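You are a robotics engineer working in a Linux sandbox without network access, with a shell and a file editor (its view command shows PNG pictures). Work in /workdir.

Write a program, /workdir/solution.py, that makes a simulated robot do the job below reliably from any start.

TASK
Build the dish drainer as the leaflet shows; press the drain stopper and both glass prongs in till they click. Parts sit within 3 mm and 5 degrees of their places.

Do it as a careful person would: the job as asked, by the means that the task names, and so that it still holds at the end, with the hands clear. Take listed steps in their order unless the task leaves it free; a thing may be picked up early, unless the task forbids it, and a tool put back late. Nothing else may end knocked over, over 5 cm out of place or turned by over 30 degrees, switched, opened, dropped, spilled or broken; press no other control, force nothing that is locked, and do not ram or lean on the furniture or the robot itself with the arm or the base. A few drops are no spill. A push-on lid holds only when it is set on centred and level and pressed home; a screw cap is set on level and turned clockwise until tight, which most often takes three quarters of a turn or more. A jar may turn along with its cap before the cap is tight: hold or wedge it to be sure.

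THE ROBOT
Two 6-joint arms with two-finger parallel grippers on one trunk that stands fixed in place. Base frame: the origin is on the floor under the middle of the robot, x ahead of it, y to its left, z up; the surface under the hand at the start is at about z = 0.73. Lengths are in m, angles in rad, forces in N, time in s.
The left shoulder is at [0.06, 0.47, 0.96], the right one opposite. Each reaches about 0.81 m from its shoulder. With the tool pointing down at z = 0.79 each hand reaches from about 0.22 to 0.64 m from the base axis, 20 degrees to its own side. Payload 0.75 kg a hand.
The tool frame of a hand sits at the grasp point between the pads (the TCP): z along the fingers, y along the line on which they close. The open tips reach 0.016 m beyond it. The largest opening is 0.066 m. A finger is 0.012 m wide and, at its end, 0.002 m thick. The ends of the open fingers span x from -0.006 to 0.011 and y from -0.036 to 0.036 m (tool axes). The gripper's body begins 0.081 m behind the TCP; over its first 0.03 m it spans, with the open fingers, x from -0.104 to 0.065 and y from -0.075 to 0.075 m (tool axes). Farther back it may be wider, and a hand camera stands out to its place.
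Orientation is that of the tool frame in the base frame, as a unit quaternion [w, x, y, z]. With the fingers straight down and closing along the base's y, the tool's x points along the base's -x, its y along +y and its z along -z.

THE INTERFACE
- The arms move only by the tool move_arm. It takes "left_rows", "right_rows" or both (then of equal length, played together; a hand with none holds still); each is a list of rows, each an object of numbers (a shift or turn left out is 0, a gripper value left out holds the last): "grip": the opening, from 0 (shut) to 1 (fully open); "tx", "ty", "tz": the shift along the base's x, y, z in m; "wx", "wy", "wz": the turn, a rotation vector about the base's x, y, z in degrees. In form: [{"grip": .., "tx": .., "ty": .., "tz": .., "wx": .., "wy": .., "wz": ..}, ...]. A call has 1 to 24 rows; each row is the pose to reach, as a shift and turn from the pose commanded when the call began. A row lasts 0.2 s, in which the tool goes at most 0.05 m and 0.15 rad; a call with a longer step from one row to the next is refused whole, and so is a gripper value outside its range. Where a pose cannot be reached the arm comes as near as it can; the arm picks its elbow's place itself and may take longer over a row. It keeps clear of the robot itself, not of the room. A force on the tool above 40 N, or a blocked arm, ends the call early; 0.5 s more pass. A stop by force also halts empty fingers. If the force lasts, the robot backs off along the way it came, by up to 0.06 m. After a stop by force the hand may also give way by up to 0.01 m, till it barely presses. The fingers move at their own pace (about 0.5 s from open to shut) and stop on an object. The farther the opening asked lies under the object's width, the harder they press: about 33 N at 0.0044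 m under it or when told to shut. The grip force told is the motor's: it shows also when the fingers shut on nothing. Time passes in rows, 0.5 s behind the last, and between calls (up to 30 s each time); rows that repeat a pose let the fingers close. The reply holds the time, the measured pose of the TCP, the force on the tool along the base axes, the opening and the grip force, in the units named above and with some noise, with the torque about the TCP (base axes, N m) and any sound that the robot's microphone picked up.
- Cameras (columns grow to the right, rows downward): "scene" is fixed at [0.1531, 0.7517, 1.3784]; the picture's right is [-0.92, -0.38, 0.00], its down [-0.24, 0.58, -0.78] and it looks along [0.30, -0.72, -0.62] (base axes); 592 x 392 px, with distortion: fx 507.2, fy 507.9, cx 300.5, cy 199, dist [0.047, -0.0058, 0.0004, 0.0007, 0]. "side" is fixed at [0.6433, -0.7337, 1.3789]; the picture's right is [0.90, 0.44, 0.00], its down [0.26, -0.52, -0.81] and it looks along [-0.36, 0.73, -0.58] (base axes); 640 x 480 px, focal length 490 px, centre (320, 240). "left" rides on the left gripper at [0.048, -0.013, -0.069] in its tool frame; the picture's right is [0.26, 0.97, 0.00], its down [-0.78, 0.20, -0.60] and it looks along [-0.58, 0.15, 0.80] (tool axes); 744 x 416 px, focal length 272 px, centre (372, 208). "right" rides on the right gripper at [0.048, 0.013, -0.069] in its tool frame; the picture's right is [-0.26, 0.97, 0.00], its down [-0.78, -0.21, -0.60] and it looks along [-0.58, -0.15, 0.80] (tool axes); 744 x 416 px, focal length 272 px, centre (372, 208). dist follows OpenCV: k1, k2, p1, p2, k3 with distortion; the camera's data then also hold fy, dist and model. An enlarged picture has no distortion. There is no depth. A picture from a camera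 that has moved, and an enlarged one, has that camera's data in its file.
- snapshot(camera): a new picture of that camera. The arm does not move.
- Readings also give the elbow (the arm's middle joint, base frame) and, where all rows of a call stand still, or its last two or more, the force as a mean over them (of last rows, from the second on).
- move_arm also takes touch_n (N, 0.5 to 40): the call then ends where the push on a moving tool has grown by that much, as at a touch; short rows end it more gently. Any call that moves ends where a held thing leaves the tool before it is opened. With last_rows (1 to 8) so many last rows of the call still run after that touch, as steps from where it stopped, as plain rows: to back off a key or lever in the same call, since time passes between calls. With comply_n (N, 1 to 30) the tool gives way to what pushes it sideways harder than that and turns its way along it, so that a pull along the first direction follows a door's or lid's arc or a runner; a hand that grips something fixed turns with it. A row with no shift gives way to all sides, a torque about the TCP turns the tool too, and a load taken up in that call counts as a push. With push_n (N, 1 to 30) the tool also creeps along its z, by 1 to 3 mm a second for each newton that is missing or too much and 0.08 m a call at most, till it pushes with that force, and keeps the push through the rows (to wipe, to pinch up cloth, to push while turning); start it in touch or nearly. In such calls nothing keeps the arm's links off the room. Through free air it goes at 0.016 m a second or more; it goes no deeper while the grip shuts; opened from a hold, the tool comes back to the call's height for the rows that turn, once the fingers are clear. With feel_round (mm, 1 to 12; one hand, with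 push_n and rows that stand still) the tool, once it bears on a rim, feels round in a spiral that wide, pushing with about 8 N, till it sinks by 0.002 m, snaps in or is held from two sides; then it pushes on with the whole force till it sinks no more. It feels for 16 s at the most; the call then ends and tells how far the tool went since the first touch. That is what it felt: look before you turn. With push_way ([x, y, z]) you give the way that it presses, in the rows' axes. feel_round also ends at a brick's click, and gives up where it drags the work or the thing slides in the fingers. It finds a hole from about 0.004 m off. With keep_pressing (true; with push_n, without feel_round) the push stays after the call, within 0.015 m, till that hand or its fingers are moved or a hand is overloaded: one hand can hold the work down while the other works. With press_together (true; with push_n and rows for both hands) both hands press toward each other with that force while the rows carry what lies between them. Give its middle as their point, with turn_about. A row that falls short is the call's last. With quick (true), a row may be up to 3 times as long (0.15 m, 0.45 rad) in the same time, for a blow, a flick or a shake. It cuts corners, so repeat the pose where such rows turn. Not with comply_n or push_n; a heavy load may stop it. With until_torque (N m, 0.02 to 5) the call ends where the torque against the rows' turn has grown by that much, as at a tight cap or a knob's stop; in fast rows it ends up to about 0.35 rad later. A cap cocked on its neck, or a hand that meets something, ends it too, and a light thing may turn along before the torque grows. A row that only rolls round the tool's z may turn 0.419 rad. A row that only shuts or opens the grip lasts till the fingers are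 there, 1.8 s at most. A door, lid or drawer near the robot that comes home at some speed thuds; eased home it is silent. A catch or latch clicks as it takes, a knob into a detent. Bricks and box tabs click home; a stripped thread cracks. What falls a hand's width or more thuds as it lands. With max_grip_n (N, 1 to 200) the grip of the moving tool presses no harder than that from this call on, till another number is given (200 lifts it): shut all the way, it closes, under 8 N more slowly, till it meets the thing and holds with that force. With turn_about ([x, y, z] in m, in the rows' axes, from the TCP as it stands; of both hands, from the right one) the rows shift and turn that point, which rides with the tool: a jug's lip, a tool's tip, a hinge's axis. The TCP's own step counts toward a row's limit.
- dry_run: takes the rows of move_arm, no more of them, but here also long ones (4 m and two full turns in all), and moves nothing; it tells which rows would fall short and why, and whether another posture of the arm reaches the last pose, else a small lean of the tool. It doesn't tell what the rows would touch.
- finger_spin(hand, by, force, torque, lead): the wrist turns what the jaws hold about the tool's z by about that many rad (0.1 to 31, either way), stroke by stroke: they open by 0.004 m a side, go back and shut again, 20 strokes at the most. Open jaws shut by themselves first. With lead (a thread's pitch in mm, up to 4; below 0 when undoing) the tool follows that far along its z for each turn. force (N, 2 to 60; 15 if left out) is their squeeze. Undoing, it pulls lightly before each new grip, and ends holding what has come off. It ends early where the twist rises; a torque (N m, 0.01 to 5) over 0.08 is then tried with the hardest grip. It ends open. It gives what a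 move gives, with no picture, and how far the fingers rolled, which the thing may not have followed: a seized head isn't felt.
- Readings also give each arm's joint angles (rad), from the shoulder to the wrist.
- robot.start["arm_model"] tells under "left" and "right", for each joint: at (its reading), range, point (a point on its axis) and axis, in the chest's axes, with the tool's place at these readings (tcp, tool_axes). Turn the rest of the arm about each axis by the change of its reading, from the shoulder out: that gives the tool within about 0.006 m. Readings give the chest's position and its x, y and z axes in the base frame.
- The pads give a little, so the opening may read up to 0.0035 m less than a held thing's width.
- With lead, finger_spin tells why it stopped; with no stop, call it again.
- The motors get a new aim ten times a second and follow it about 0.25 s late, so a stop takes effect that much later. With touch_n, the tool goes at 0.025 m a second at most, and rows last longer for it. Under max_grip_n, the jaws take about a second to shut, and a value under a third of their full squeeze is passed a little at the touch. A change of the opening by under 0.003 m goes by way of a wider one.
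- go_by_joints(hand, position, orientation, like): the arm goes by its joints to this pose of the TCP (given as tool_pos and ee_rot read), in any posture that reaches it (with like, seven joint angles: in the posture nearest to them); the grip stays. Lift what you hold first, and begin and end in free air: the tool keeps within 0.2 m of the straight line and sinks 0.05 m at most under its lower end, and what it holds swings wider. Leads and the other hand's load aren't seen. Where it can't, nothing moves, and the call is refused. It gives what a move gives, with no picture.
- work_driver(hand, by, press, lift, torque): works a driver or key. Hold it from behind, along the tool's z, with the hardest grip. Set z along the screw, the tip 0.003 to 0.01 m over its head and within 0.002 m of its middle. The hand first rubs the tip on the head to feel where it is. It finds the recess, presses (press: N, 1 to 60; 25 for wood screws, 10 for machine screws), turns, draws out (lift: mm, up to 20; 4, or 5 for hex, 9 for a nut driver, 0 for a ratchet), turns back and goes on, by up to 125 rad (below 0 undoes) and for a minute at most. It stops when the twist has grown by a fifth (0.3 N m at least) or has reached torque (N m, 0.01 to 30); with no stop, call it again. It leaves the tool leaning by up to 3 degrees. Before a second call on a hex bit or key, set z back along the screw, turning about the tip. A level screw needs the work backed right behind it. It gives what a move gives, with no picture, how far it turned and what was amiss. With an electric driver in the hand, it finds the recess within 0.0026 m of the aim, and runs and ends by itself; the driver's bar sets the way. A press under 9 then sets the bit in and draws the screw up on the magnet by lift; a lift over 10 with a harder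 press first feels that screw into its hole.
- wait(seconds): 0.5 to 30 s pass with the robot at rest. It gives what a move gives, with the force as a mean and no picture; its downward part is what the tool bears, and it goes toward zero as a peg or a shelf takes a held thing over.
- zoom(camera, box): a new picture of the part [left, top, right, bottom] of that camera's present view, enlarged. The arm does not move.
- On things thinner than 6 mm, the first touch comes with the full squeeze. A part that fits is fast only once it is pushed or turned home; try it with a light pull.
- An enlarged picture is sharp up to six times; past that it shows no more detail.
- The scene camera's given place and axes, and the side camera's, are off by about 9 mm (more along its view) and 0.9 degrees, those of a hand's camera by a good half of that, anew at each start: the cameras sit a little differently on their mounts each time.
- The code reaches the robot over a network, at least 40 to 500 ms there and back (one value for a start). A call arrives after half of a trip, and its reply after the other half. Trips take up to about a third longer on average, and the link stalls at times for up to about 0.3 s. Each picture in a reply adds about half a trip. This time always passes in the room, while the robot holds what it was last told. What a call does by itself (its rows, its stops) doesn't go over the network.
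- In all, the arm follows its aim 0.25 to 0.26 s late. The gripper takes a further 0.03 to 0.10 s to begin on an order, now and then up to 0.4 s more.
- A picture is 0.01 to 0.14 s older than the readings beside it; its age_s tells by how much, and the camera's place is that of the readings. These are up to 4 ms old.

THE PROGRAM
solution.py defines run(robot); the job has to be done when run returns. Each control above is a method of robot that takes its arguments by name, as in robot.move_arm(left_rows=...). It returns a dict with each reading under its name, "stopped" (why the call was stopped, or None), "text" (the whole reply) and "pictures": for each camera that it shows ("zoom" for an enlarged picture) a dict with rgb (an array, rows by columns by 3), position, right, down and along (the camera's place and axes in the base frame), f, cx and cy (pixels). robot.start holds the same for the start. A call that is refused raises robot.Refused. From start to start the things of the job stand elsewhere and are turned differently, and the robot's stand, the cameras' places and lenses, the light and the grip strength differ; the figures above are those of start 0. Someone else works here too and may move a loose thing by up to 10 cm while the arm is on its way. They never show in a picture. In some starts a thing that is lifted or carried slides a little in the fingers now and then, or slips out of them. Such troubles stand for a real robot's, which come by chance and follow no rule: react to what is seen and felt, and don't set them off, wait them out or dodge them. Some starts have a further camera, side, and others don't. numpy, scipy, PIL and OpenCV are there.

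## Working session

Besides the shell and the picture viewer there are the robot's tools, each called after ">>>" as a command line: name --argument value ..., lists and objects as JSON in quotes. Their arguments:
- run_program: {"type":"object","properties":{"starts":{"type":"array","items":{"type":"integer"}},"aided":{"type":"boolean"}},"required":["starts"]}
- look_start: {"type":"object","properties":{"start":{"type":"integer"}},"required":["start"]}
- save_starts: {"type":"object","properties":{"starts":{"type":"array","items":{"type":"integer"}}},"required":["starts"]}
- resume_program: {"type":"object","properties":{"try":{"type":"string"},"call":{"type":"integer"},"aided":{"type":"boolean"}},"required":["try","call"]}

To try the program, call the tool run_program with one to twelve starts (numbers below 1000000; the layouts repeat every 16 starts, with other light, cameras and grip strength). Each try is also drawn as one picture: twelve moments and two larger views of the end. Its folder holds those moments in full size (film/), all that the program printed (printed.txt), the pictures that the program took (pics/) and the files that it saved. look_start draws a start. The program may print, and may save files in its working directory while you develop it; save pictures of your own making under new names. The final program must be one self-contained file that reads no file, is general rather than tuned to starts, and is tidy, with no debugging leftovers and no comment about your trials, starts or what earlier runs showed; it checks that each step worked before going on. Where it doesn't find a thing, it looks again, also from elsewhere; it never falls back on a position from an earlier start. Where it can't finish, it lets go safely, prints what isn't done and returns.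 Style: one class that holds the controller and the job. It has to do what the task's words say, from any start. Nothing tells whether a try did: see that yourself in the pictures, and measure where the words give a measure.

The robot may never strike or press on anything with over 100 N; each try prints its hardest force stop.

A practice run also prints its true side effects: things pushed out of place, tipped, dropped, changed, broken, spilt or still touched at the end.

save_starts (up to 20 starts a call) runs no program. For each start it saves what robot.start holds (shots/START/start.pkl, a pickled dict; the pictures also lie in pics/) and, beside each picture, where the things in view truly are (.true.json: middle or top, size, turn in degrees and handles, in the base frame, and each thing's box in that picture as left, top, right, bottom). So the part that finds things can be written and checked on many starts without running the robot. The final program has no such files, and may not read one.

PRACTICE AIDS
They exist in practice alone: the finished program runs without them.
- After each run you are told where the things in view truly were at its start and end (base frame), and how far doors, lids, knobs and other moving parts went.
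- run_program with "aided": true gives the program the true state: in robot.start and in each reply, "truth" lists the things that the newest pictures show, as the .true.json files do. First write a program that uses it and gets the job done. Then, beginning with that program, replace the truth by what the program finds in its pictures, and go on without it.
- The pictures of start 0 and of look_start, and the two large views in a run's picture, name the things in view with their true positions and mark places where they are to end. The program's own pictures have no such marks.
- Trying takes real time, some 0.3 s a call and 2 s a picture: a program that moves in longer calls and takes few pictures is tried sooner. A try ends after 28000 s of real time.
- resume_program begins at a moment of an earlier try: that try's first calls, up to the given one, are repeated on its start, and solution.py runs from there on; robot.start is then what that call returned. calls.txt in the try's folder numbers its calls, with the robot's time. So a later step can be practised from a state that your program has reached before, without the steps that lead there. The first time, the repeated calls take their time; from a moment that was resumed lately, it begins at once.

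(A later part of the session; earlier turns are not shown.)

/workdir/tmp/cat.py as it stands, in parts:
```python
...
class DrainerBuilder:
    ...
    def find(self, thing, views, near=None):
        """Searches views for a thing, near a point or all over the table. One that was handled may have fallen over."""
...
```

>>> run_program --starts '[203,209,212,213,214,218,219,227]' --aided true

```text
start 203: the program ran to its end; ended at 1022 s after 617 calls; force stops 0; side effects: none; picture: runs/032_start203/film.png
truly, at the start (base frame, m): drainer base middle [0.552, 0.047, 0.742], turned -86.0 degrees; drainer rail middle [0.365, 0.237, 0.741], turned 68.0 degrees; drainer rail middle [0.337, -0.167, 0.741], turned 90.0 degrees; plate hoop middle [0.553, 0.441, 0.789], turned -100.0 degrees; plate hoop middle [0.546, 0.404, 0.789], turned -100.0 degrees; plate hoop middle [0.54, 0.366, 0.789], turned -100.0 degrees; plate hoop middle [0.533, 0.329, 0.789], turned -100.0 degrees; plate hoop middle [0.527, 0.291, 0.789], turned -100.0 degrees; cutlery cup middle [0.424, -0.212, 0.775], turned 20.0 degrees; cup divider middle [0.509, -0.293, 0.792], turned -98.0 degrees; glass prong middle [0.591, -0.193, 0.793], turned 93.0 degrees; glass prong middle [0.593, -0.245, 0.793], turned 93.0 degrees; drain stopper middle [0.529, -0.378, 0.743], turned -3.0 degrees; divider rack middle [0.509, -0.293, 0.75], turned -98.0 degrees; prong holder middle [0.592, -0.219, 0.74], turned -87.0 degrees
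truly, at the end (base frame, m): drainer base middle [0.457, 0.071, 0.742], turned -84.0 degrees; drainer rail middle [0.398, 0.111, 0.749], turned 96.0 degrees; drainer rail middle [0.507, 0.123, 0.749], turned 96.0 degrees; plate hoop middle [0.455, 0.085, 0.789], turned -84.0 degrees; plate hoop middle [0.449, 0.149, 0.789], turned -84.0 degrees; plate hoop middle [0.445, 0.181, 0.789], turned -84.0 degrees; plate hoop middle [0.452, 0.117, 0.789], turned -84.0 degrees; plate hoop middle [0.459, 0.054, 0.789], turned -83.0 degrees; cutlery cup middle [0.512, -0.036, 0.783], turned 96.0 degrees; cup divider middle [0.512, -0.036, 0.794], turned -84.0 degrees; glass prong middle [0.432, -0.017, 0.797], turned 125.0 degrees; glass prong middle [0.437, -0.066, 0.797], turned 95.0 degrees; drain stopper middle [0.395, -0.046, 0.754], turned -22.0 degrees; hoop holder middle [0.538, 0.366, 0.752], turned -99.0 degrees; divider rack middle [0.509, -0.293, 0.75], turned -98.0 degrees; prong holder middle [0.591, -0.22, 0.74], turned -86.0 degrees

start 209: the program ran to its end; ended at 892 s after 629 calls; force stops 0; side effects: none; picture: runs/032_start209/film.png
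truly, at the start (base frame, m): drainer base middle [0.544, 0.037, 0.742], turned -87.0 degrees; drainer rail middle [0.353, 0.18, 0.741], turned -98.0 degrees; drainer rail middle [0.368, -0.046, 0.741], turned -107.0 degrees; plate hoop middle [0.604, 0.45, 0.789], turned -84.0 degrees; plate hoop middle [0.608, 0.412, 0.789], turned -84.0 degrees; plate hoop middle [0.612, 0.374, 0.789], turned -84.0 degrees; plate hoop middle [0.615, 0.337, 0.789], turned -84.0 degrees; plate hoop middle [0.619, 0.299, 0.789], turned -84.0 degrees; cutlery cup middle [0.502, -0.194, 0.775], turned 3.0 degrees; cup divider middle [0.418, -0.216, 0.792], turned -75.0 degrees; glass prong middle [0.619, -0.219, 0.793], turned 89.0 degrees; glass prong middle [0.618, -0.271, 0.793], turned 89.0 degrees; drain stopper middle [0.357, -0.304, 0.743], turned -127.0 degrees; divider rack middle [0.418, -0.216, 0.75], turned -75.0 degrees; prong holder middle [0.619, -0.245, 0.74], turned -91.0 degrees; hoop holder middle [0.612, 0.374, 0.752], turned -84.0 degrees
truly, at the end (base frame, m): drainer base middle [0.451, 0.059, 0.742], turned -86.0 degrees; drainer rail middle [0.393, 0.101, 0.749], turned -86.0 degrees; drainer rail middle [0.503, 0.11, 0.749], turned -86.0 degrees; plate hoop middle [0.443, 0.17, 0.789], turned -86.0 degrees; plate hoop middle [0.445, 0.138, 0.789], turned -86.0 degrees; plate hoop middle [0.447, 0.106, 0.789], turned -86.0 degrees; plate hoop middle [0.45, 0.074, 0.789], turned -86.0 degrees; plate hoop middle [0.453, 0.04, 0.789], turned -85.0 degrees; cutlery cup middle [0.503, -0.05, 0.783], turned -86.0 degrees; cup divider middle [0.503, -0.05, 0.794], turned 94.0 degrees; glass prong middle [0.427, -0.077, 0.797], turned 94.0 degrees; glass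 prong middle [0.423, -0.027, 0.797], turned 123.0 degrees; drain stopper middle [0.385, -0.055, 0.754], turned -11.0 degrees; divider rack middle [0.415, -0.217, 0.75], turned -75.0 degrees; hoop holder middle [0.612, 0.374, 0.752], turned -84.0 degrees; prong holder middle [0.619, -0.245, 0.74], turned -90.0 degrees
Setback: the hoop slipped out of the fingers
Setback: the cup has shifted

start 212: the program ran to its end; ended at 817 s after 635 calls; force stops 0; side effects: none; picture: runs/032_start212/film.png
truly, at the start (base frame, m): drainer base middle [0.536, 0.055, 0.742], turned -85.0 degrees; drainer rail middle [0.37, 0.335, 0.741], turned -70.0 degrees; drainer rail middle [0.359, -0.008, 0.741], turned -80.0 degrees; plate hoop middle [0.568, 0.433, 0.789], turned -86.0 degrees; plate hoop middle [0.57, 0.395, 0.789], turned -86.0 degrees; plate hoop middle [0.572, 0.357, 0.789], turned -86.0 degrees; plate hoop middle [0.575, 0.319, 0.789], turned -86.0 degrees; plate hoop middle [0.577, 0.281, 0.789], turned -86.0 degrees; cutlery cup middle [0.482, -0.206, 0.775], turned -108.0 degrees; cup divider middle [0.369, -0.18, 0.792], turned -80.0 degrees; glass prong middle [0.599, -0.208, 0.793], turned 87.0 degrees; glass prong middle [0.596, -0.26, 0.793], turned 87.0 degrees; drain stopper middle [0.705, -0.34, 0.743], turned -32.0 degrees; divider rack middle [0.369, -0.18, 0.75], turned -80.0 degrees; hoop holder middle [0.572, 0.357, 0.752], turned -86.0 degrees; prong holder middle [0.597, -0.234, 0.74], turned -93.0 degrees
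truly, at the end (base frame, m): drainer base middle [0.442, 0.059, 0.742], turned -84.0 degrees; drainer rail middle [0.491, 0.112, 0.749], turned 96.0 degrees; drainer rail middle [0.382, 0.099, 0.749], turned -84.0 degrees; plate hoop middle [0.43, 0.169, 0.789], turned -83.0 degrees; plate hoop middle [0.436, 0.105, 0.789], turned -83.0 degrees; plate hoop middle [0.433, 0.137, 0.789], turned -83.0 degrees; plate hoop middle [0.44, 0.074, 0.789], turned -83.0 degrees; plate hoop middle [0.444, 0.04, 0.789], turned -83.0 degrees; cutlery cup middle [0.498, -0.048, 0.783], turned -84.0 degrees; cup divider middle [0.498, -0.049, 0.794], turned 96.0 degrees; glass prong middle [0.418, -0.029, 0.797], turned 96.0 degrees; glass prong middle [0.424, -0.078, 0.797], turned 96.0 degrees; drain stopper middle [0.381, -0.058, 0.754], turned -49.0 degrees; hoop holder middle [0.57, 0.357, 0.752], turned -86.0 degrees; divider rack middle [0.368, -0.18, 0.75], turned -80.0 degrees; prong holder middle [0.598, -0.234, 0.74], turned -95.0 degrees
Setback: the rail is not where it was

start 213: the program ran to its end; ended at 804 s after 576 calls; force stops 0; side effects: none; picture: runs/032_start213/film.png
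truly, at the start (base frame, m): drainer base middle [0.458, -0.071, 0.742], turned -88.0 degrees; drainer rail middle [0.271, 0.098, 0.741], turned 116.0 degrees; drainer rail middle [0.27, -0.167, 0.741], turned -109.0 degrees; plate hoop middle [0.495, 0.345, 0.789], turned -71.0 degrees; plate hoop middle [0.507, 0.309, 0.789], turned -71.0 degrees; plate hoop middle [0.52, 0.273, 0.789], turned -71.0 degrees; plate hoop middle [0.532, 0.237, 0.789], turned -71.0 degrees; plate hoop middle [0.545, 0.201, 0.789], turned -71.0 degrees; cutlery cup middle [0.294, -0.419, 0.775], turned -78.0 degrees; cup divider middle [0.284, -0.318, 0.792], turned -96.0 degrees; glass prong middle [0.549, -0.338, 0.793], turned 61.0 degrees; glass prong middle [0.524, -0.383, 0.793], turned 61.0 degrees; drain stopper middle [0.412, -0.439, 0.743], turned -85.0 degrees; divider rack middle [0.284, -0.318, 0.75], turned -96.0 degrees; hoop holder middle [0.52, 0.273, 0.752], turned -71.0 degrees; leaflet middle [0.687, -0.07, 0.863], turned -90.0 degrees
truly, at the end (base frame, m): drainer base middle [0.355, 0.02, 0.742], turned -89.0 degrees; drainer rail middle [0.408, 0.068, 0.749], turned 91.0 degrees; drainer rail middle [0.299, 0.065, 0.749], turned -89.0 degrees; plate hoop middle [0.353, 0.131, 0.789], turned -89.0 degrees; plate hoop middle [0.354, 0.099, 0.789], turned -89.0 degrees; plate hoop middle [0.354, 0.067, 0.789], turned -89.0 degrees; plate hoop middle [0.354, 0.035, 0.789], turned -89.0 degrees; plate hoop middle [0.354, 0.001, 0.789], turned -88.0 degrees; cutlery cup middle [0.4, -0.092, 0.783], turned -89.0 degrees; cup divider middle [0.4, -0.093, 0.794], turned -89.0 degrees; glass prong middle [0.323, -0.115, 0.797], turned 121.0 degrees; glass prong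 middle [0.322, -0.065, 0.797], turned 118.0 degrees; drain stopper middle [0.283, -0.091, 0.754], turned -47.0 degrees; divider rack middle [0.284, -0.318, 0.75], turned -96.0 degrees; prong holder middle [0.535, -0.361, 0.74], turned -119.0 degrees; hoop holder middle [0.518, 0.273, 0.752], turned -71.0 degrees

start 214: the program ran to its end; ended at 813 s after 632 calls; force stops 1, the hardest at 40 N; side effects: none; picture: runs/032_start214/film.png
truly, at the start (base frame, m): drainer base middle [0.42, -0.047, 0.742], turned -89.0 degrees; drainer rail middle [0.269, 0.088, 0.741], turned 89.0 degrees; drainer rail middle [0.263, -0.155, 0.741], turned -84.0 degrees; plate hoop middle [0.481, 0.342, 0.789], turned -107.0 degrees; plate hoop middle [0.47, 0.306, 0.789], turned -107.0 degrees; plate hoop middle [0.459, 0.269, 0.789], turned -107.0 degrees; plate hoop middle [0.448, 0.233, 0.789], turned -107.0 degrees; plate hoop middle [0.438, 0.197, 0.789], turned -107.0 degrees; cutlery cup middle [0.307, -0.379, 0.775], turned 8.0 degrees; cup divider middle [0.435, -0.37, 0.792], turned -85.0 degrees; glass prong middle [0.522, -0.333, 0.793], turned 87.0 degrees; glass prong middle [0.519, -0.385, 0.793], turned 87.0 degrees; drain stopper middle [0.235, -0.286, 0.743], turned -135.0 degrees; divider rack middle [0.435, -0.37, 0.75], turned -85.0 degrees; hoop holder middle [0.459, 0.269, 0.752], turned -107.0 degrees; prong holder middle [0.521, -0.359, 0.74], turned -93.0 degrees
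truly, at the end (base frame, m): drainer base middle [0.356, -0.006, 0.742], turned -88.0 degrees; drainer rail middle [0.3, 0.039, 0.749], turned 92.0 degrees; drainer rail middle [0.409, 0.044, 0.749], turned 92.0 degrees; plate hoop middle [0.353, 0.073, 0.789], turned -88.0 degrees; plate hoop middle [0.352, 0.105, 0.789], turned -87.0 degrees; plate hoop middle [0.356, -0.023, 0.789], turned -87.0 degrees; plate hoop middle [0.355, 0.04, 0.789], turned -87.0 degrees; plate hoop middle [0.355, 0.009, 0.789], turned -88.0 degrees; cutlery cup middle [0.404, -0.116, 0.783], turned -88.0 degrees; cup divider middle [0.404, -0.116, 0.794], turned -88.0 degrees; glass prong middle [0.326, -0.091, 0.797], turned 122.0 degrees; glass prong middle [0.328, -0.141, 0.797], turned 152.0 degrees; drain stopper middle [0.287, -0.118, 0.754], turned -126.0 degrees; divider rack middle [0.434, -0.37, 0.75], turned -86.0 degrees; hoop holder middle [0.458, 0.269, 0.752], turned -106.0 degrees; prong holder middle [0.52, -0.359, 0.74], turned -93.0 degrees
Setback: the stopper is not where it was
Setback: the stopper is not where it was

start 218: the program ran to its end; ended at 1050 s after 634 calls; force stops 0; side effects: none; picture: runs/032_start218/film.png
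truly, at the start (base frame, m): drainer base middle [0.571, 0.01, 0.742], turned -89.0 degrees; drainer rail middle [0.419, 0.261, 0.741], turned -96.0 degrees; drainer rail middle [0.386, -0.091, 0.741], turned -91.0 degrees; plate hoop middle [0.604, 0.447, 0.789], turned -118.0 degrees; plate hoop middle [0.586, 0.413, 0.789], turned -118.0 degrees; plate hoop middle [0.568, 0.38, 0.789], turned -118.0 degrees; plate hoop middle [0.55, 0.346, 0.789], turned -118.0 degrees; plate hoop middle [0.532, 0.313, 0.789], turned -118.0 degrees; cutlery cup middle [0.437, -0.345, 0.775], turned 45.0 degrees; cup divider middle [0.549, -0.297, 0.792], turned -73.0 degrees; glass prong middle [0.709, -0.201, 0.793], turned 91.0 degrees; glass prong middle [0.71, -0.253, 0.793], turned 91.0 degrees; drain stopper middle [0.48, -0.244, 0.743], turned 84.0 degrees; press knob middle [0.448, 0.765, 0.738], turned 90.0 degrees; short mould wall middle [0.552, 0.785, 0.767], turned -90.0 degrees; short mould wall middle [0.593, 0.785, 0.767], turned -90.0 degrees
truly, at the end (base frame, m): drainer base middle [0.476, 0.076, 0.742], turned -89.0 degrees; drainer rail middle [0.42, 0.122, 0.749], turned 91.0 degrees; drainer rail middle [0.53, 0.124, 0.749], turned -89.0 degrees; plate hoop middle [0.476, 0.059, 0.789], turned -89.0 degrees; plate hoop middle [0.476, 0.091, 0.789], turned -89.0 degrees; plate hoop middle [0.475, 0.155, 0.789], turned -89.0 degrees; plate hoop middle [0.474, 0.187, 0.789], turned -89.0 degrees; plate hoop middle [0.475, 0.124, 0.789], turned -89.0 degrees; cutlery cup middle [0.521, -0.036, 0.783], turned -89.0 degrees; cup divider middle [0.52, -0.035, 0.794], turned 90.0 degrees; glass prong middle [0.444, -0.059, 0.797], turned -149.0 degrees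; glass prong middle [0.443, -0.009, 0.797], turned 150.0 degrees; drain stopper middle [0.403, -0.034, 0.754], turned -7.0 degrees; hoop holder middle [0.568, 0.38, 0.752], turned -118.0 degrees; divider rack middle [0.549, -0.297, 0.75], turned -72.0 degrees

start 219: the program ran to its end; ended at 740 s after 588 calls; force stops 0; side effects: none; picture: runs/032_start219/film.png
truly, at the start (base frame, m): drainer base middle [0.552, 0.047, 0.742], turned -86.0 degrees; drainer rail middle [0.365, 0.237, 0.741], turned 68.0 degrees; drainer rail middle [0.337, -0.167, 0.741], turned 90.0 degrees; plate hoop middle [0.553, 0.441, 0.789], turned -100.0 degrees; plate hoop middle [0.546, 0.404, 0.789], turned -100.0 degrees; plate hoop middle [0.54, 0.366, 0.789], turned -100.0 degrees; plate hoop middle [0.533, 0.329, 0.789], turned -100.0 degrees; plate hoop middle [0.527, 0.291, 0.789], turned -100.0 degrees; cutlery cup middle [0.424, -0.212, 0.775], turned 20.0 degrees; cup divider middle [0.51, -0.293, 0.792], turned -98.0 degrees; glass prong middle [0.591, -0.193, 0.793], turned 93.0 degrees; glass prong middle [0.594, -0.245, 0.793], turned 93.0 degrees; drain stopper middle [0.53, -0.377, 0.743], turned -3.0 degrees; hoop holder middle [0.54, 0.366, 0.752], turned -100.0 degrees; divider rack middle [0.51, -0.293, 0.75], turned -98.0 degrees; prong holder middle [0.592, -0.219, 0.74], turned -87.0 degrees
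truly, at the end (base frame, m): drainer base middle [0.46, 0.057, 0.742], turned -84.0 degrees; drainer rail middle [0.4, 0.098, 0.749], turned 96.0 degrees; drainer rail middle [0.51, 0.109, 0.749], turned 96.0 degrees; plate hoop middle [0.451, 0.136, 0.789], turned -84.0 degrees; plate hoop middle [0.449, 0.167, 0.789], turned -84.0 degrees; plate hoop middle [0.457, 0.072, 0.789], turned -84.0 degrees; plate hoop middle [0.454, 0.104, 0.789], turned -84.0 degrees; plate hoop middle [0.461, 0.04, 0.789], turned -84.0 degrees; cutlery cup middle [0.514, -0.051, 0.783], turned -85.0 degrees; cup divider middle [0.514, -0.05, 0.794], turned -85.0 degrees; glass prong middle [0.434, -0.03, 0.797], turned 95.0 degrees; glass prong middle [0.439, -0.08, 0.797], turned 95.0 degrees; drain stopper middle [0.397, -0.059, 0.754], turned -31.0 degrees; hoop holder middle [0.539, 0.366, 0.752], turned -99.0 degrees; divider rack middle [0.51, -0.293, 0.75], turned -97.0 degrees; prong holder middle [0.592, -0.221, 0.74], turned -87.0 degrees

start 227: the program ran to its end; ended at 716 s after 571 calls; force stops 0; side effects: none; picture: runs/032_start227/film.png
truly, at the start (base frame, m): drainer base middle [0.546, 0.113, 0.742], turned -90.0 degrees; drainer rail middle [0.342, 0.202, 0.741], turned -79.0 degrees; drainer rail middle [0.384, -0.064, 0.741], turned -91.0 degrees; plate hoop middle [0.504, 0.502, 0.789], turned -80.0 degrees; plate hoop middle [0.51, 0.465, 0.789], turned -80.0 degrees; plate hoop middle [0.517, 0.427, 0.789], turned -80.0 degrees; plate hoop middle [0.524, 0.39, 0.789], turned -80.0 degrees; plate hoop middle [0.531, 0.353, 0.789], turned -80.0 degrees; cutlery cup middle [0.476, -0.143, 0.775], turned -93.0 degrees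; cup divider middle [0.606, -0.297, 0.792], turned -65.0 degrees; glass prong middle [0.582, -0.097, 0.793], turned 86.0 degrees; glass prong middle [0.579, -0.149, 0.793], turned 86.0 degrees; drain stopper middle [0.356, 0.068, 0.743], turned -63.0 degrees; hoop holder middle [0.517, 0.427, 0.752], turned -80.0 degrees
truly, at the end (base frame, m): drainer base middle [0.446, 0.097, 0.742], turned -90.0 degrees; drainer rail middle [0.39, 0.143, 0.749], turned -90.0 degrees; drainer rail middle [0.5, 0.145, 0.749], turned -90.0 degrees; plate hoop middle [0.444, 0.208, 0.789], turned -89.0 degrees; plate hoop middle [0.444, 0.176, 0.789], turned -89.0 degrees; plate hoop middle [0.444, 0.144, 0.789], turned -89.0 degrees; plate hoop middle [0.445, 0.112, 0.789], turned -89.0 degrees; plate hoop middle [0.445, 0.08, 0.789], turned -89.0 degrees; cutlery cup middle [0.49, -0.014, 0.783], turned -89.0 degrees; cup divider middle [0.49, -0.014, 0.794], turned 91.0 degrees; glass prong middle [0.413, -0.037, 0.797], turned 151.0 degrees; glass prong middle [0.412, 0.013, 0.797], turned 120.0 degrees; drain stopper middle [0.372, -0.012, 0.754], turned -54.0 degrees; hoop holder middle [0.512, 0.428, 0.752], turned -80.0 degrees; divider rack middle [0.607, -0.297, 0.75], turned -65.0 degrees
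```

```bash
cd /workdir; for d in runs/032_*; do echo "== $d"; awk '/TESTMISS/{on=1} on&&!/steer|confirm/{print} on&&/steer/&&/push [2-9]/{printf "%s/%s ", $6,$10} on&&/END divider/{on=0}' $d/log.txt | sed 's/ di[a-z]:[0-9./]*//g; s/inhand//' | cut -c1-150 | head -14; done; grep -h '!!' runs/032_start214/log.txt | grep -v snap | cut -c1-200; for d in runs/032_*; do grep -c "find.*False" $d/log.txt; done | tr '\n' ' '
```

```text
== runs/032_start203
491 822s TESTMISS 1
86.1][0.8/2.0 497 831s STUCK [-1.4 2.3 86.1][0.8 -0.1 0.1]
499 835s   watch left True cam-target [-215 26 83]
501 835s   held [-1.3 6.9 85.9][1.5 -0.2 -0.1]  [-0.6 -0.4 0.8][0.2 -0.3 -0.2] err [1.0 -0.8 -0.3] tilt 1.5/1
508 844s   held [-1.0 -0.3 96.9][-0.4 -0.0 -0.2]  [0.4 0.3 -0.5][-0.1 0.0 0.1] err [0.7 0.6 0.6] tilt 0.3/0
515 853s   held [-0.2 -0.4 86.6][-0.5 0.8 -0.2]  [0.3 0.2 -0.1][-0.1 0.1 0.1] err [1.1 0.5 0.3] tilt 1.0/1
519 857s   held [-1.0 -1.1 71.9][-0.6 0.4 -0.2]  [-0.7 -0.5 0.4][0.1 0.1 -0.3] err [1.0 0.8 0.5] tilt 0.6/0
3.0][-0.4/4.0 2.1][0.0/2.0 1.4][0.5/6.0 534 882s   grip 0.0240 0.024
537 885s END divider True [0.9 1.1] err [0.1 0.2 0.8] tilt 0.5/0
== runs/032_start209
480 708s TESTMISS 4
81.9][0.6/2.0 487 716s STUCK [0.4 3.0 81.9][0.6 0.3 -0.3]
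489 720s   watch left True cam-target [-227 27 92]
491 720s   held [2.6 1.2 85.1][-0.7 0.1 4.9]  [-2.5 0.2 -1.9][-0.0 -1.8 -0.1] err [-0.0 0.4 -0.0] tilt 0.8/1
496 726s   held [-0.4 -1.6 96.5][-0.6 0.0 0.3]  [-0.3 0.2 -0.5][-0.1 -0.3 -0.1] err [0.1 0.5 0.4] tilt 0.6/0
503 732s   held [0.0 0.0 91.0][-0.6 -0.7 0.1]  [-0.1 0.1 -0.2][-0.0 -0.1 -0.0] err [-0.2 0.2 -0.1] tilt 0.6/1
73.1][-0.4/2.0 513 742s END cup True cuo:0.76/123 cuh:0.81/129 [0.8 1.1] err [-0.4 -0.1 0.5] tilt 1.0/1
513 742s FAILED the cup has shifted
514 742s   held   [0.6 0.1 0.4][-0.2 0.4 0.1] err [0.8 0.1 1.0] tilt 0.7/0
514 742s PLACE divider right [113 44 11]
515 746s   watch left True cam-target [-184 127 180]
517 746s   held [-1.0 -1.7 70.0][-0.7 1.4 0.1]  [-0.7 0.1 -0.1][-0.1 -0.4 -0.0] err [0.6 0.7 0.0] tilt 0.7/0
519 746s   held [-1.0 -2.0 70.1][-0.9 1.4 0.1]  [-0.1 -0.2 0.0][0.1 -0.0 0.1] err [0.3 0.6 0.0] tilt 0.8/0
521 746s   held [-1.0 -2.0 69.9][-1.0 1.4 0.1]  [-0.1 -0.1 0.2][0.0 -0.0 0.0] err [0.3 0.6 -0.2] tilt 0.8/0
== runs/032_start212
494 647s TESTMISS 5
82.6][0.9/2.0 502 656s STUCK [-0.1 2.6 82.6][0.9 0.8 -0.5]
504 659s   watch left True cam-target [-206 67 170]
506 659s   held [-1.8 -0.8 82.3][0.4 0.7 4.8]  [-0.8 -0.1 -0.2][0.1 -0.4 -0.1] err [-1.5 0.3 0.1] tilt 0.9/2
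512 665s   held [1.0 1.4 98.0][0.5 0.0 -0.4]  [1.2 -0.1 0.0][0.1 0.6 0.1] err [-1.4 0.2 0.8] tilt 0.4/1
515 667s   held [0.2 -0.5 91.0][0.1 -0.4 -0.1]  [-0.2 -0.0 -0.0][0.0 -0.1 0.0] err [-1.7 0.6 0.8] tilt 0.3/0
523 674s   held [-0.3 -0.8 74.5][-0.1 -0.1 0.2]  [-0.2 -0.1 0.2][0.0 -0.0 0.0] err [-0.8 0.4 1.2] tilt 0.1/0
538 691s   grip 0.0240 0.0238
541 693s END divider True [2.3 1.1] err [-1.8 0.4 0.9] tilt 1.2/0
== runs/032_start213
444 624s TESTMISS 2
82.5][0.2/2.0 450 631s STUCK [1.9 0.3 82.5][0.2 -0.5 -0.1]
452 635s   watch left True cam-target [-212 148 206]
454 635s   held [4.9 -0.5 83.1][0.0 -0.4 -0.0]  [0.6 0.3 -0.1][-0.1 0.2 -0.0] err [1.7 0.5 -0.3] tilt 0.2/1
461 642s   held [-0.5 0.1 97.4][0.0 0.1 -0.0]  [-0.3 -0.2 -0.1][0.1 -0.2 0.2] err [1.9 1.1 -0.1] tilt 0.5/0
466 647s   held [0.9 -1.8 88.0][-0.4 -0.1 0.2]  [0.2 0.0 0.1][-0.0 0.0 0.1] err [2.1 0.5 0.6] tilt 0.7/1
473 654s   held [0.7 0.9 75.9][0.4 -0.1 -0.1]  [-0.1 -0.1 0.0][0.0 -0.0 -0.0] err [2.1 0.6 0.4] tilt 0.4/0
1.3][0.3/4.0 1.1][0.3/2.0 488 674s   grip 0.0240 0.0237
491 676s END divider True [1.9 0.9] err [1.4 0.7 0.4] tilt 1.0/0
== runs/032_start214
473 604s TESTMISS 5
82.4][0.3/2.0 481 613s STUCK [-0.7 1.0 82.4][0.3 -0.0 -0.1]
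483 616s   watch left True cam-target [-266 33 111]
485 616s   held [-2.5 -1.1 82.9][0.4 0.0 5.0]  [-0.2 0.1 -0.0][-0.0 -0.3 -0.1] err [2.0 -0.3 -0.9] tilt 0.3/1
490 622s   held [0.9 1.4 98.5][-0.1 -0.0 0.0]  [-0.4 -0.1 -0.2][0.1 -0.1 -0.1] err [1.7 -0.4 -0.1] tilt 0.3/1
494 624s   held [0.0 -0.1 90.9][-0.3 0.1 0.2]  [0.3 0.0 0.3][-0.0 0.1 -0.0] err [2.1 0.2 -0.6] tilt 0.5/1
503 632s   held [0.6 0.4 76.1][0.2 -0.2 0.1]  [-0.2 -0.1 0.1][0.0 -0.0 -0.0] err [2.4 0.3 -0.4] tilt 0.1/1
58.8][-0.5/4.0 46.1][-0.3/2.0 3.1][0.1/4.015625 1.4][-0.1/2.0078125 517 649s   grip 0.0240 0.0238
520 651s END divider True [1.7 1.1] err [1.4 -0.2 0.7] tilt 0.4/0
== runs/032_start218
468 772s TESTMISS 4
82.9][1.0/2.0 475 782s STUCK [-0.6 3.5 82.9][1.0 0.0 -0.1]
477 786s   watch left True cam-target [-221 25 86]
479 786s   held [2.5 0.4 83.4][-0.6 -0.7 4.9]  [-2.7 0.3 -1.5][-0.2 -1.8 -0.2] err [-0.4 -0.6 -0.2] tilt 0.6/0
485 794s   held [-0.3 -1.3 97.0][-0.4 -0.4 -0.2]  [-0.4 0.2 -0.1][-0.1 -0.3 -0.1] err [-0.7 -0.4 -0.5] tilt 0.2/0
489 798s   held [0.3 0.5 91.6][0.3 -0.2 -0.2]  [0.4 0.1 -0.5][0.0 0.1 -0.0] err [-0.9 -0.2 0.2] tilt 0.5/1
499 810s   held [-0.1 -0.2 75.3][-0.4 0.7 0.2]  [0.3 -0.0 0.2][0.0 0.1 0.0] err [0.4 -0.2 -0.1] tilt 0.9/1
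514 832s   grip 0.0240 0.0238
517 834s END divider True [0.4 0.6] err [0.5 0.2 0.1] tilt 0.1/0
== runs/032_start219
449 576s TESTMISS 0
87.3][0.5/2.0 457 584s STUCK [-0.6 0.6 87.3][0.5 -0.4 0.1]
459 588s   watch left True cam-target [-225 27 94]
461 588s   held [0.4 -5.7 87.9][-0.4 -0.8 0.0]  [-1.6 0.5 -1.1][-0.2 -1.1 -0.2] err [-0.0 -0.1 -0.4] tilt 0.6/0
469 595s   held [-0.6 -0.6 96.0][-0.2 0.1 -0.1]  [-0.3 0.2 0.4][-0.1 -0.0 -0.2] err [-0.1 -0.2 0.9] tilt 0.3/1
474 598s   held [-0.7 0.0 88.9][-0.1 0.3 0.3]  [-0.1 -0.0 -0.3][0.0 -0.1 0.0] err [1.0 0.4 0.8] tilt 0.5/1
480 603s   held [0.1 0.1 77.0][0.2 0.1 0.1]  [0.2 -0.1 -0.3][0.1 0.1 0.0] err [0.5 0.1 -0.1] tilt 0.4/1
498 624s   grip 0.0240 0.0239
501 626s END divider True [4.1 0.8] err [-1.7 0.2 0.6] tilt 2.2/0
== runs/032_start227
443 561s TESTMISS 1
86.7][0.6/2.0 449 568s STUCK [-0.3 2.1 86.7][0.6 -0.0 0.2]
451 571s   watch left True cam-target [-217 20 95]
453 571s   held [0.4 6.8 86.6][0.7 -0.2 0.1]  [0.4 -0.2 -0.0][0.2 -0.0 0.0] err [1.0 -0.1 -0.8] tilt 0.9/1
458 576s   held [-0.5 -0.1 96.5][-0.0 0.4 0.0]  [-0.2 0.1 -0.1][-0.1 -0.1 -0.0] err [1.7 0.6 0.2] tilt 0.5/0
463 579s   held [-0.8 -1.0 88.8][-0.2 0.0 0.0]  [-0.1 0.1 0.0][-0.0 -0.0 -0.0] err [1.2 0.7 0.4] tilt 0.2/0
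472 587s   held [-0.4 -0.1 73.1][0.3 -0.4 0.3]  [0.3 0.0 0.3][-0.1 0.1 0.0] err [1.9 0.1 -0.2] tilt 0.6/1
3.0][-0.3/4.0 2.1][0.2/2.0 1.8][0.5/6.0 486 605s   grip 0.0240 0.0237
489 607s END divider True [0.7 0.5] err [2.1 0.6 0.2] tilt 1.0/0
180 261s   !! stopped in row 9 (left hand): the force on the tool passed its limit at 40 N (the readings are from after the stop) (hand on the robot's body); the commanded pose is now the measured one
0 0 0 0 0 0 0 0 
```

```bash
cd /workdir && ls && cat mk.sh && cat dev/wrap.py && ls runs | tail -30
```

```text
dev
mk.sh
mont.py
pics
runs
shots
solution.py
src
start0
tmp
#!/bin/sh
# mk.sh [final]
cd /workdir
python3 - "$1" <<'PY'
import glob,sys
parts=[open(f).read().strip('\n') for f in sorted(glob.glob('src/*.py'))]
out=parts[0]
for p in parts[1:]: out+=('\n\n' if p.startswith(' ') else '\n\n\n')+p
out+='\n'
if sys.argv[1]!='final': out+=open('dev/wrap.py').read()
open('solution.py','w').write(out); compile(out,'solution.py','exec')
PY


# ================= development wrapper =================
import pickle as _pk, time as _tm, traceback as _tb
DROPS = [()]; STOP_AT = 0; SKEW = 0; MISS = 1
class _Robot:
    def __init__(s, r):
        s.r, s.start, s.Refused, s.n, s.t, s.truth = r, r.start, r.Refused, 0, 0, r.start.get('truth')
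        s.f = open('log.pkl', 'wb'); s.txt = open('log.txt', 'w'); s.t0 = _tm.time(); s.keep('start', {}, r.start)
    def keep(s, name, k, r):
        for cam, p in r['pictures'].items(): p['file'] = '%03d_%s.png' % (s.n, cam)
        s.dump((name, s.n, k, dict(r, pictures={c: {a: b for a, b in p.items() if a != 'rgb'} for c, p in r['pictures'].items()})))
    def dump(s, x): _pk.dump(x, s.f); s.f.flush()
    def say(s, *a): print('%d %.0fs' % (s.n, s.t), *a, file=s.txt, flush=True)
    def __getattr__(s, name):
        def call(**k):
            r = getattr(s.r, name)(**k); s.n += 1; s.t = r.get('time_s', s.t); s.keep(name, k, r)
            if r['pictures']: s.truth = r.get('truth')
            if r['stopped'] or r.get('heard') or any('reach' in x for x in r): s.say('  !!', r['stopped'], r.get('heard'), [(x, v) for x, v in r.items() if 'reach' in x])
            return r
        return call
def _f(v, k=1e3, d=1): return '[' + ' '.join('%.*f' % (d, x * k) for x in np.ravel(v)) + ']'
def _g(g): return _f(g[:3]) + _f(g[3:], 1 / DEG)
def yaw_of(T): return np.arctan2(T[1, 0], T[0, 0])
class _Dev(DrainerBuilder):
    plan = None
    def take_readings(s, reply):
        super().take_readings(reply)
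        for arm in s.arms: arm.force = np.array(reply[arm.name + '_force'])
    def new_view(s, arm, picture, blur=1.0):
        v = super().new_view(arm, picture, blur); v.file = picture['file']; return v
    def fit(s, view, thing, *a, **k):
        r = super().fit(view, thing, *a, **k)
        if r[1]: s.fits = getattr(s, 'fits', [])[-40:] + ['%s%s:%.2f/%d' % (thing.kind[:2], view.file[-6], *r)]
        return r
    def keep_views(s, views):
        for v in views:
            W = inverse(s.pose(v.camera, v))
            s.robot.dump(('view', s.robot.n, v.file, dict(f=v.f, centre=v.centre, size=v.size, W=W, arm=v.arm.name,
                things=[(t.kind, W @ s.pose(t, v), t.parent.kind) for t in s.located()], fingers=[(a.opening, W @ s.pose(a, v)) for a in s.arms])))
    def find(s, thing, views, *a, **k):
        s.fits = []; r = super().find(thing, views, *a, **k); s.keep_views(views)
        s.robot.say('find', thing.kind, r, *((_f(s.pose(thing)[:3, 3], 1, 3), '%.0f' % (yaw_of(s.pose(thing)) / DEG), thing.parent.kind, s.true_state(thing) if thing.kind in HOLDS and s.base.parent else '') if r else s.fits[:12])); return r
    def confirm(s, thing, views, *a, **k):
        s.fits = []; root = s.root(thing); T = s.pose(root)
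        try: super().confirm(thing, views, *a, **k)
        finally:
            s.keep_views(views); s.robot.say('  confirm', thing.kind, bool(root.parent), _g(gap(T, s.pose(root))), *s.fits[:14]); s.fits = []
    def measure_held(s, arm, views):
        s.fits = []; H = s.in_hand(arm)
        try: super().measure_held(arm, views)
        finally:
            s.keep_views(views); s.robot.say('  held', s.state() if s.plan else '', *s.fits, 'inhand', _g(gap(H, s.in_hand(arm))), s.true_state(arm.held)); s.fits = []
    def state(s):
        return _g(gap(s.seat_pose(s.plan.seat) @ s.plan.spin, s.pose(s.plan.part)))
    def true_state(s, part):
        tr = s.robot.truth or []; name = dict(rail='drainer rail', hoop='plate hoop', cup='cutlery cup', divider='cup divider', prong='glass prong', stopper='drain stopper')[part.kind]
        B = [t for t in tr if t['name'] == 'drainer base']; c = s.box(part)[0][:3, 3]; P = [t for t in tr if t['name'] == name and norm(c - t['centre']) < 0.025]
        if not P: return ''
        P = min(P, key=lambda t: norm(c - t['centre']))
        return 'err ' + _f(c - P['centre'] - ((s.pose(s.base) @ [.001, 0, .012, 1])[:3] - B[0]['centre'] if B else 0)) + ' tilt %.1f/%s' % (np.arccos(min(1, s.pose(part)[2, 2])) / DEG, P['tilt'])
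    def steer(s, arm, goal, *a, **k):
        super().steer(arm, goal, *a, **k)
        s.robot.say('    steer', s.state() if arm.held and s.plan else _g(gap(goal, s.pose(arm))), 'push', k.get('push'), 'F', _f(arm.force, 1, 0))
    def watch(s, arm, points, *a, **k):
        r = super().watch(arm, points, *a, **k); s.robot.say('  watch', arm.name, r, 'cam-target', _f(s.pose(arm.camera)[:3, 3] - points.mean(0), d=0)); return r
    def set_grip(s, arm, opening):
        super().set_grip(arm, opening); s.robot.say('  grip %.4f' % opening, arm.opening)
    def desc(s, g):
        T = g.tool @ frame(PAD); return '%s %s%d/%d' % (g.part.kind, g.arm.name[0].upper(), round(np.arccos(-T[2, 2]) / DEG), round(1e3 * norm(T[:2, 3])))
    def pick(s, grip, seat):
        s.robot.say('PICK', s.desc(grip), 'real %.0f' % (_tm.time() - s.robot.t0)); super().pick(grip, seat)
    def change_hands(s, grip, meeting):
        s.robot.say('PASS', s.desc(grip)); super().change_hands(grip, meeting)
    def place(s, plan):
        s.plan = plan; s.robot.say('PLACE', plan.part.kind, plan.arm.name, _f(plan.seat.rel[:3, 3], d=0))
        try: return super().place(plan)
        finally: s.plan = None
    skew = SKEW
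    def sink(s, plan):
        if plan.part.kind == 'rail' and s.skew and not getattr(plan.part, 'skewed', 0):
            plan.part.skewed = 1; s.skew -= 1; e = frame((0.086 * (-1) ** s.skew, 0, 0)); s.robot.say('TESTSKEW')
            plan.spin = e @ flat(yaw=(1.5 + s.skew) * DEG) @ inverse(e) @ plan.spin
            s.line(plan.arm, s.tool_over(plan, 0.03), 0.007); s.lower(plan, 0.016)
            for h, p in ((13, 2), (10, 4), (7, 8), (5, 10)): s.steer(plan.arm, s.tool_over(plan, h * MM), push=p)
            return True
        if plan.part.kind == 'divider' and MISS and not getattr(plan.part, 'missed', 0):
            k = int(round(1e4 * norm(np.array(s.robot.start['left_tool_pos'])))) % 6
            e = [frame((0.005, 0, 0)), frame((-0.005, 0, 0)), frame((0, 0.003, 0)), frame((0, -0.003, 0)), flat(0, 0.002, 0, 5 * DEG), flat(0.003, -0.002, 0, 5 * DEG)][k]
            plan.part.missed = 1; s.robot.say('TESTMISS', k); old = plan.seat.rel; plan.seat.rel = old @ e
            s.line(plan.arm, s.tool_over(plan, 0.1), 0.007); s.lower(plan, 0.086)
            def inspect(*a, **k): plan.seat.rel = old; del s.inspect; return s.inspect(*a, **k)
            s.inspect = inspect
        r = super().sink(plan)
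        if not r: s.robot.say('STUCK', s.state())
        return r
    def shows(s, part, views):
        s.fits = []; r = super().shows(part, views); s.keep_views(views)
        if not r: s.robot.say('UNSEEN', part.kind, *s.fits)
        return r
    def sits(s, part, seat):
        r = super().sits(part, seat); s.robot.say('END', part.kind, r, *s.fits, _f(s.offset(part, seat)), s.true_state(part)); return r
    def tops(s):
        s.robot.say('TOPS', _f([carry(inverse(s.seat_pose(h.seat)) @ s.pose(h), [HOOP_TOP])[0, 0] for h in s.fitted('hoop')]), _f([s.x[h.slot][0] for h in s.fitted('rail')]), _f([s.x[h.slot][5] for h in s.fitted('hoop')], 1 / DEG))
    def right_hoop(s, hoops):
        s.tops(); s.robot.say('STRAIGHT'); super().right_hoop(hoops)
    def wiggle(s, arm, seat):
        T = s.pose(arm) @ frame(PAD); super().wiggle(arm, seat); s.robot.say('  WIGGLE', _g(gap(T, s.pose(arm) @ frame(PAD))), '%.1f' % (1e3 * carry(inverse(s.seat_pose(seat)) @ s.pose(arm), [PAD])[0, 0]), arm.opening)
    def review(s):
        s.robot.say('REVIEW'); super().review()
        if s.finished: s.tops()
    def advance(s):
        if STOP_AT and len(s.waiting()) <= 12 - STOP_AT: s.finished = True; return
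        try: super().advance()
        except RuntimeError as e: s.robot.say('FAILED', e); raise
    drops = None
    def lift(s, arm):
        if s.drops is None: s.drops = list(DROPS[int(round(1e4 * norm(np.array(s.robot.start['left_tool_pos'])))) % len(DROPS)])
        if arm.held.kind not in s.drops: return super().lift(arm)
        s.drops.remove(arm.held.kind); s.robot.say('TESTDROP', arm.held.kind)
        s.line(arm, raised(s.pose(arm), dict(hoop=0.06, divider=0.06).get(arm.held.kind, 0.04)), 0.007)
        if arm.held.kind == 'stopper': s.line(arm, s.pose(arm) @ frame(R=rot((0, 0.6 * np.sign(s.pose(arm)[2, 0] + 0.1), 0))))
        if arm.held.kind in ('hoop', 'divider'): s.line(arm, frame((0.004, 0.004, 0)) @ s.pose(arm))
        s.lose(arm.held); s.line(arm, raised(s.pose(arm), 0.04), 0.007, opening=arm.opening + 6 * MM); raise RuntimeError('test drop')
    def slide_base(s, slide):
        T = s.pose(s.base); s.robot.say('SLIDE', slide.arm.name[0].upper(), _f(slide.stops[-1][:2], d=0), 'at', _f(slide.tool[:3, 3]))
        super().slide_base(slide); s.robot.say('END slid', _g(gap(T, s.pose(s.base))))
def run(robot):
    r = _Robot(robot)
    try: _Dev(r).build()
    except Exception: r.say(_tb.format_exc()); print(_tb.format_exc()[-600:])
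    r.say('FINISHED real %.0f cpu %.0f' % (_tm.time() - r.t0, _tm.process_time()))
028_start77
028_start78
028_start94
029_start65
029_start68
029_start70
029_start73
030_start200
030_start201
030_start202
030_start203
030_start204
030_start205
030_start206
030_start207
030_start208
030_start209
030_start210
030_start211
031_start203
031_start209
031_start210
032_start203
032_start209
032_start212
032_start213
032_start214
032_start218
032_start219
032_start227
```

```bash
cd /workdir && ls runs/032_start214 && sed -n 165,195p runs/032_start214/calls.txt && cat runs/032_start214/printed.txt | head -80
```

```text
calls.txt
film
film.png
log.pkl
log.txt
pics
printed.txt
solution.py
165 229.3 s move_arm
166 231.3 s move_arm
167 231.4 s zoom
168 231.6 s snapshot
169 245.3 s move_arm
170 248.8 s move_arm
171 248.8 s snapshot
172 250.5 s move_arm
173 250.6 s snapshot
174 251.9 s move_arm
175 253.1 s move_arm
176 254.1 s move_arm
177 255.1 s move_arm
178 256.2 s move_arm
179 258.6 s move_arm
180 260.8 s move_arm
181 261.7 s move_arm
182 262.7 s move_arm
183 264.9 s move_arm
184 267.1 s move_arm
185 267.2 s snapshot
186 272.2 s move_arm
187 272.3 s snapshot
188 274.1 s move_arm
189 274.1 s snapshot
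190 275.3 s move_arm
191 276.5 s move_arm
192 277.7 s move_arm
193 278.7 s move_arm
194 279.8 s move_arm
195 282.4 s move_arm
Setback: the stopper is not where it was
Setback: the stopper is not where it was
```

```bash
cd /workdir && awk '$1>=150 && $1<=205' runs/032_start214/log.txt | cut -c1-260; cat dev/t56.py
```

```text
150 216s     steer [-0.6 1.5 23.1][0.1 -0.1 0.2] push None F [-11 -10 4]
151 217s     steer [-0.3 -0.0 20.2][-0.2 0.0 0.0] push None F [-16 -13 4]
153 217s   confirm base True [0.1 -0.0 0.1][0.0 0.0 0.0] bao:0.76/74 bah:0.87/59 rao:0.88/235 rah:0.86/170
153 217s   held [-0.1 -0.1 20.0][-0.1 -0.4 0.2] rah:0.69/382 rao:0.83/297 inhand [-0.0 0.0 0.1][-0.3 0.1 -0.3] err [-0.5 0.4 -0.1] tilt 0.4/1
154 218s     steer [0.3 -0.6 18.3][-0.0 -0.1 -0.0] push None F [-8 -5 3]
155 219s     steer [-0.2 -0.6 14.9][-0.0 0.2 -0.1] push None F [-20 -18 4]
156 220s     steer [0.3 0.3 11.5][0.1 0.0 -0.2] push 0.0 F [-9 -8 4]
157 221s     steer [0.6 0.7 9.7][0.1 -0.2 0.1] push 0.0 F [-6 -7 6]
158 222s     steer [0.5 0.8 7.3][-0.0 -0.3 0.1] push 0.0 F [-2 -2 6]
159 223s     steer [0.4 0.5 5.6][0.1 -0.4 0.0] push 0.0 F [-3 -3 5]
160 224s     steer [0.3 0.4 3.2][0.2 -0.2 -0.1] push 0.0 F [-1 -1 4]
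161 225s     steer [0.3 0.5 2.1][0.2 -0.3 0.1] push 0.0 F [2 3 5]
162 226s     steer [-0.3 0.6 -0.0][0.2 -0.1 0.0] push 0.0 F [-4 -4 5]
163 227s     steer [-0.1 0.7 -0.0][0.3 -0.1 -0.1] push 0.0 F [4 6 4]
165 229s   grip 0.0380 0.0382
168 231s   confirm base True [-0.1 0.1 -0.1][0.0 -0.0 -0.2] bao:0.89/136 bah:0.81/178 rao:0.00/314 rah:0.86/183 rao:0.87/268 rah:0.72/237 rah:0.82/317 rao:0.86/378 rah:0.86/182 rao:0.88/255 bah:0.80/177 bao:0.66/137
168 231s END rail True rao:0.87/372 rah:0.84/317 [1.0 0.3] err [-0.9 -0.1 0.2] tilt 0.3/0
168 231s SLIDE L [-89 43] at [-47.0 -103.0 26.0]
171 249s   confirm base True [0.1 -0.1 -0.0][-0.0 -0.0 0.1] baf:0.83/178 raf:0.87/257 raf:0.88/183 stf:0.82/126
173 250s   confirm base True [0.4 -0.1 -0.0][0.0 -0.0 -0.0] baf:0.87/78 raf:0.87/163 raf:0.87/126 stf:0.83/131
174 252s     steer [1.4 1.6 -0.6][-0.3 -0.5 0.2] push None F [3 -4 5]
176 254s     steer [0.3 0.6 -0.6][0.0 -0.0 -0.1] push None F [-10 19 5]
178 256s   grip 0.0000 0.0027
180 261s   !! stopped in row 9 (left hand): the force on the tool passed its limit at 40 N (the readings are from after the stop) (hand on the robot's body); the commanded pose is now the measured one None []
182 263s   grip 0.0160 0.016
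185 267s   confirm base True [1.6 1.5 -0.1][-0.0 -0.0 1.1] baf:0.80/199 raf:0.87/259 raf:0.87/220 stf:0.81/119
185 267s END slid [-64.3 40.3 -0.1][-0.0 -0.0 1.1]
185 267s PICK hoop L0/0 real 527
187 272s   confirm hoop True [-0.6 1.3 0.2][-0.0 -0.0 0.0] hof:0.73/131 hof:0.75/150 hof:0.79/128 hof:0.78/162 hof:0.77/171 hof:0.69/186 hof:0.78/171
189 274s   confirm hoop True [0.3 0.1 0.1][0.0 -0.0 -0.1] hof:0.73/128 hof:0.81/117 hof:0.77/111 hof:0.81/94 hof:0.82/159 hof:0.67/116 hof:0.83/159
190 275s     steer [-0.6 0.9 -1.1][-0.1 -0.3 0.1] push None F [2 -0 5]
192 278s     steer [0.6 -0.1 -0.2][0.0 -0.1 -0.0] push None F [4 -2 6]
194 280s   grip 0.0000 0.0109
196 282s   held  hof:0.77/137 inhand [-1.1 0.3 -0.5][-0.2 -0.4 0.0] err [-3.4 0.4 -0.7] tilt 1.0/0
196 282s PLACE hoop left [-110 0 8]
198 291s   watch right True cam-target [90 -238 91]
200 291s   confirm base True [0.8 0.2 -0.1][-0.0 0.0 0.1] bah:0.87/154 baf:0.75/199 rah:0.81/276 raf:0.83/23 rah:0.74/250 raf:0.86/256
200 291s   held [3.8 1.8 145.6][0.6 -0.6 0.3] hof:0.76/137 hoh:0.72/220 inhand [0.0 -0.9 0.4][0.6 0.1 -0.1] err [-1.1 0.4 -0.4] tilt 0.8/1
202 295s     steer [0.5 1.4 43.8][0.1 -0.3 0.0] push None F [4 -3 6]
203 296s     steer [-1.0 0.6 38.8][-0.1 0.0 0.2] push None F [3 -4 5]
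204 297s     steer [-0.7 0.0 35.6][-0.1 0.0 -0.0] push None F [3 -4 6]
from off import *
m=load()
np.set_printoptions(precision=3,suppress=True,linewidth=200)
d=sys.argv[1]; L=[x for x in readlog(d) if x[0]!='view']
for x in L:
    if x[1] in map(int,sys.argv[2:]):
        r=x[3]
        for h in ('left','right'):
            if h+'_rows' in x[2]:
                print(x[1],h,len(x[2][h+'_rows']),r[h+'_tool_pos'],r[h+'_joint angles'],'elbow',r[h+'_elbow'],[v for k,v in r.items() if 'reach' in k])
print([ (j['range']) for j in L[0][3]['arm_model']['left']['joints']] if 'joints' in L[0][3]['arm_model']['left'] else L[0][3]['arm_model']['left'].keys())
```

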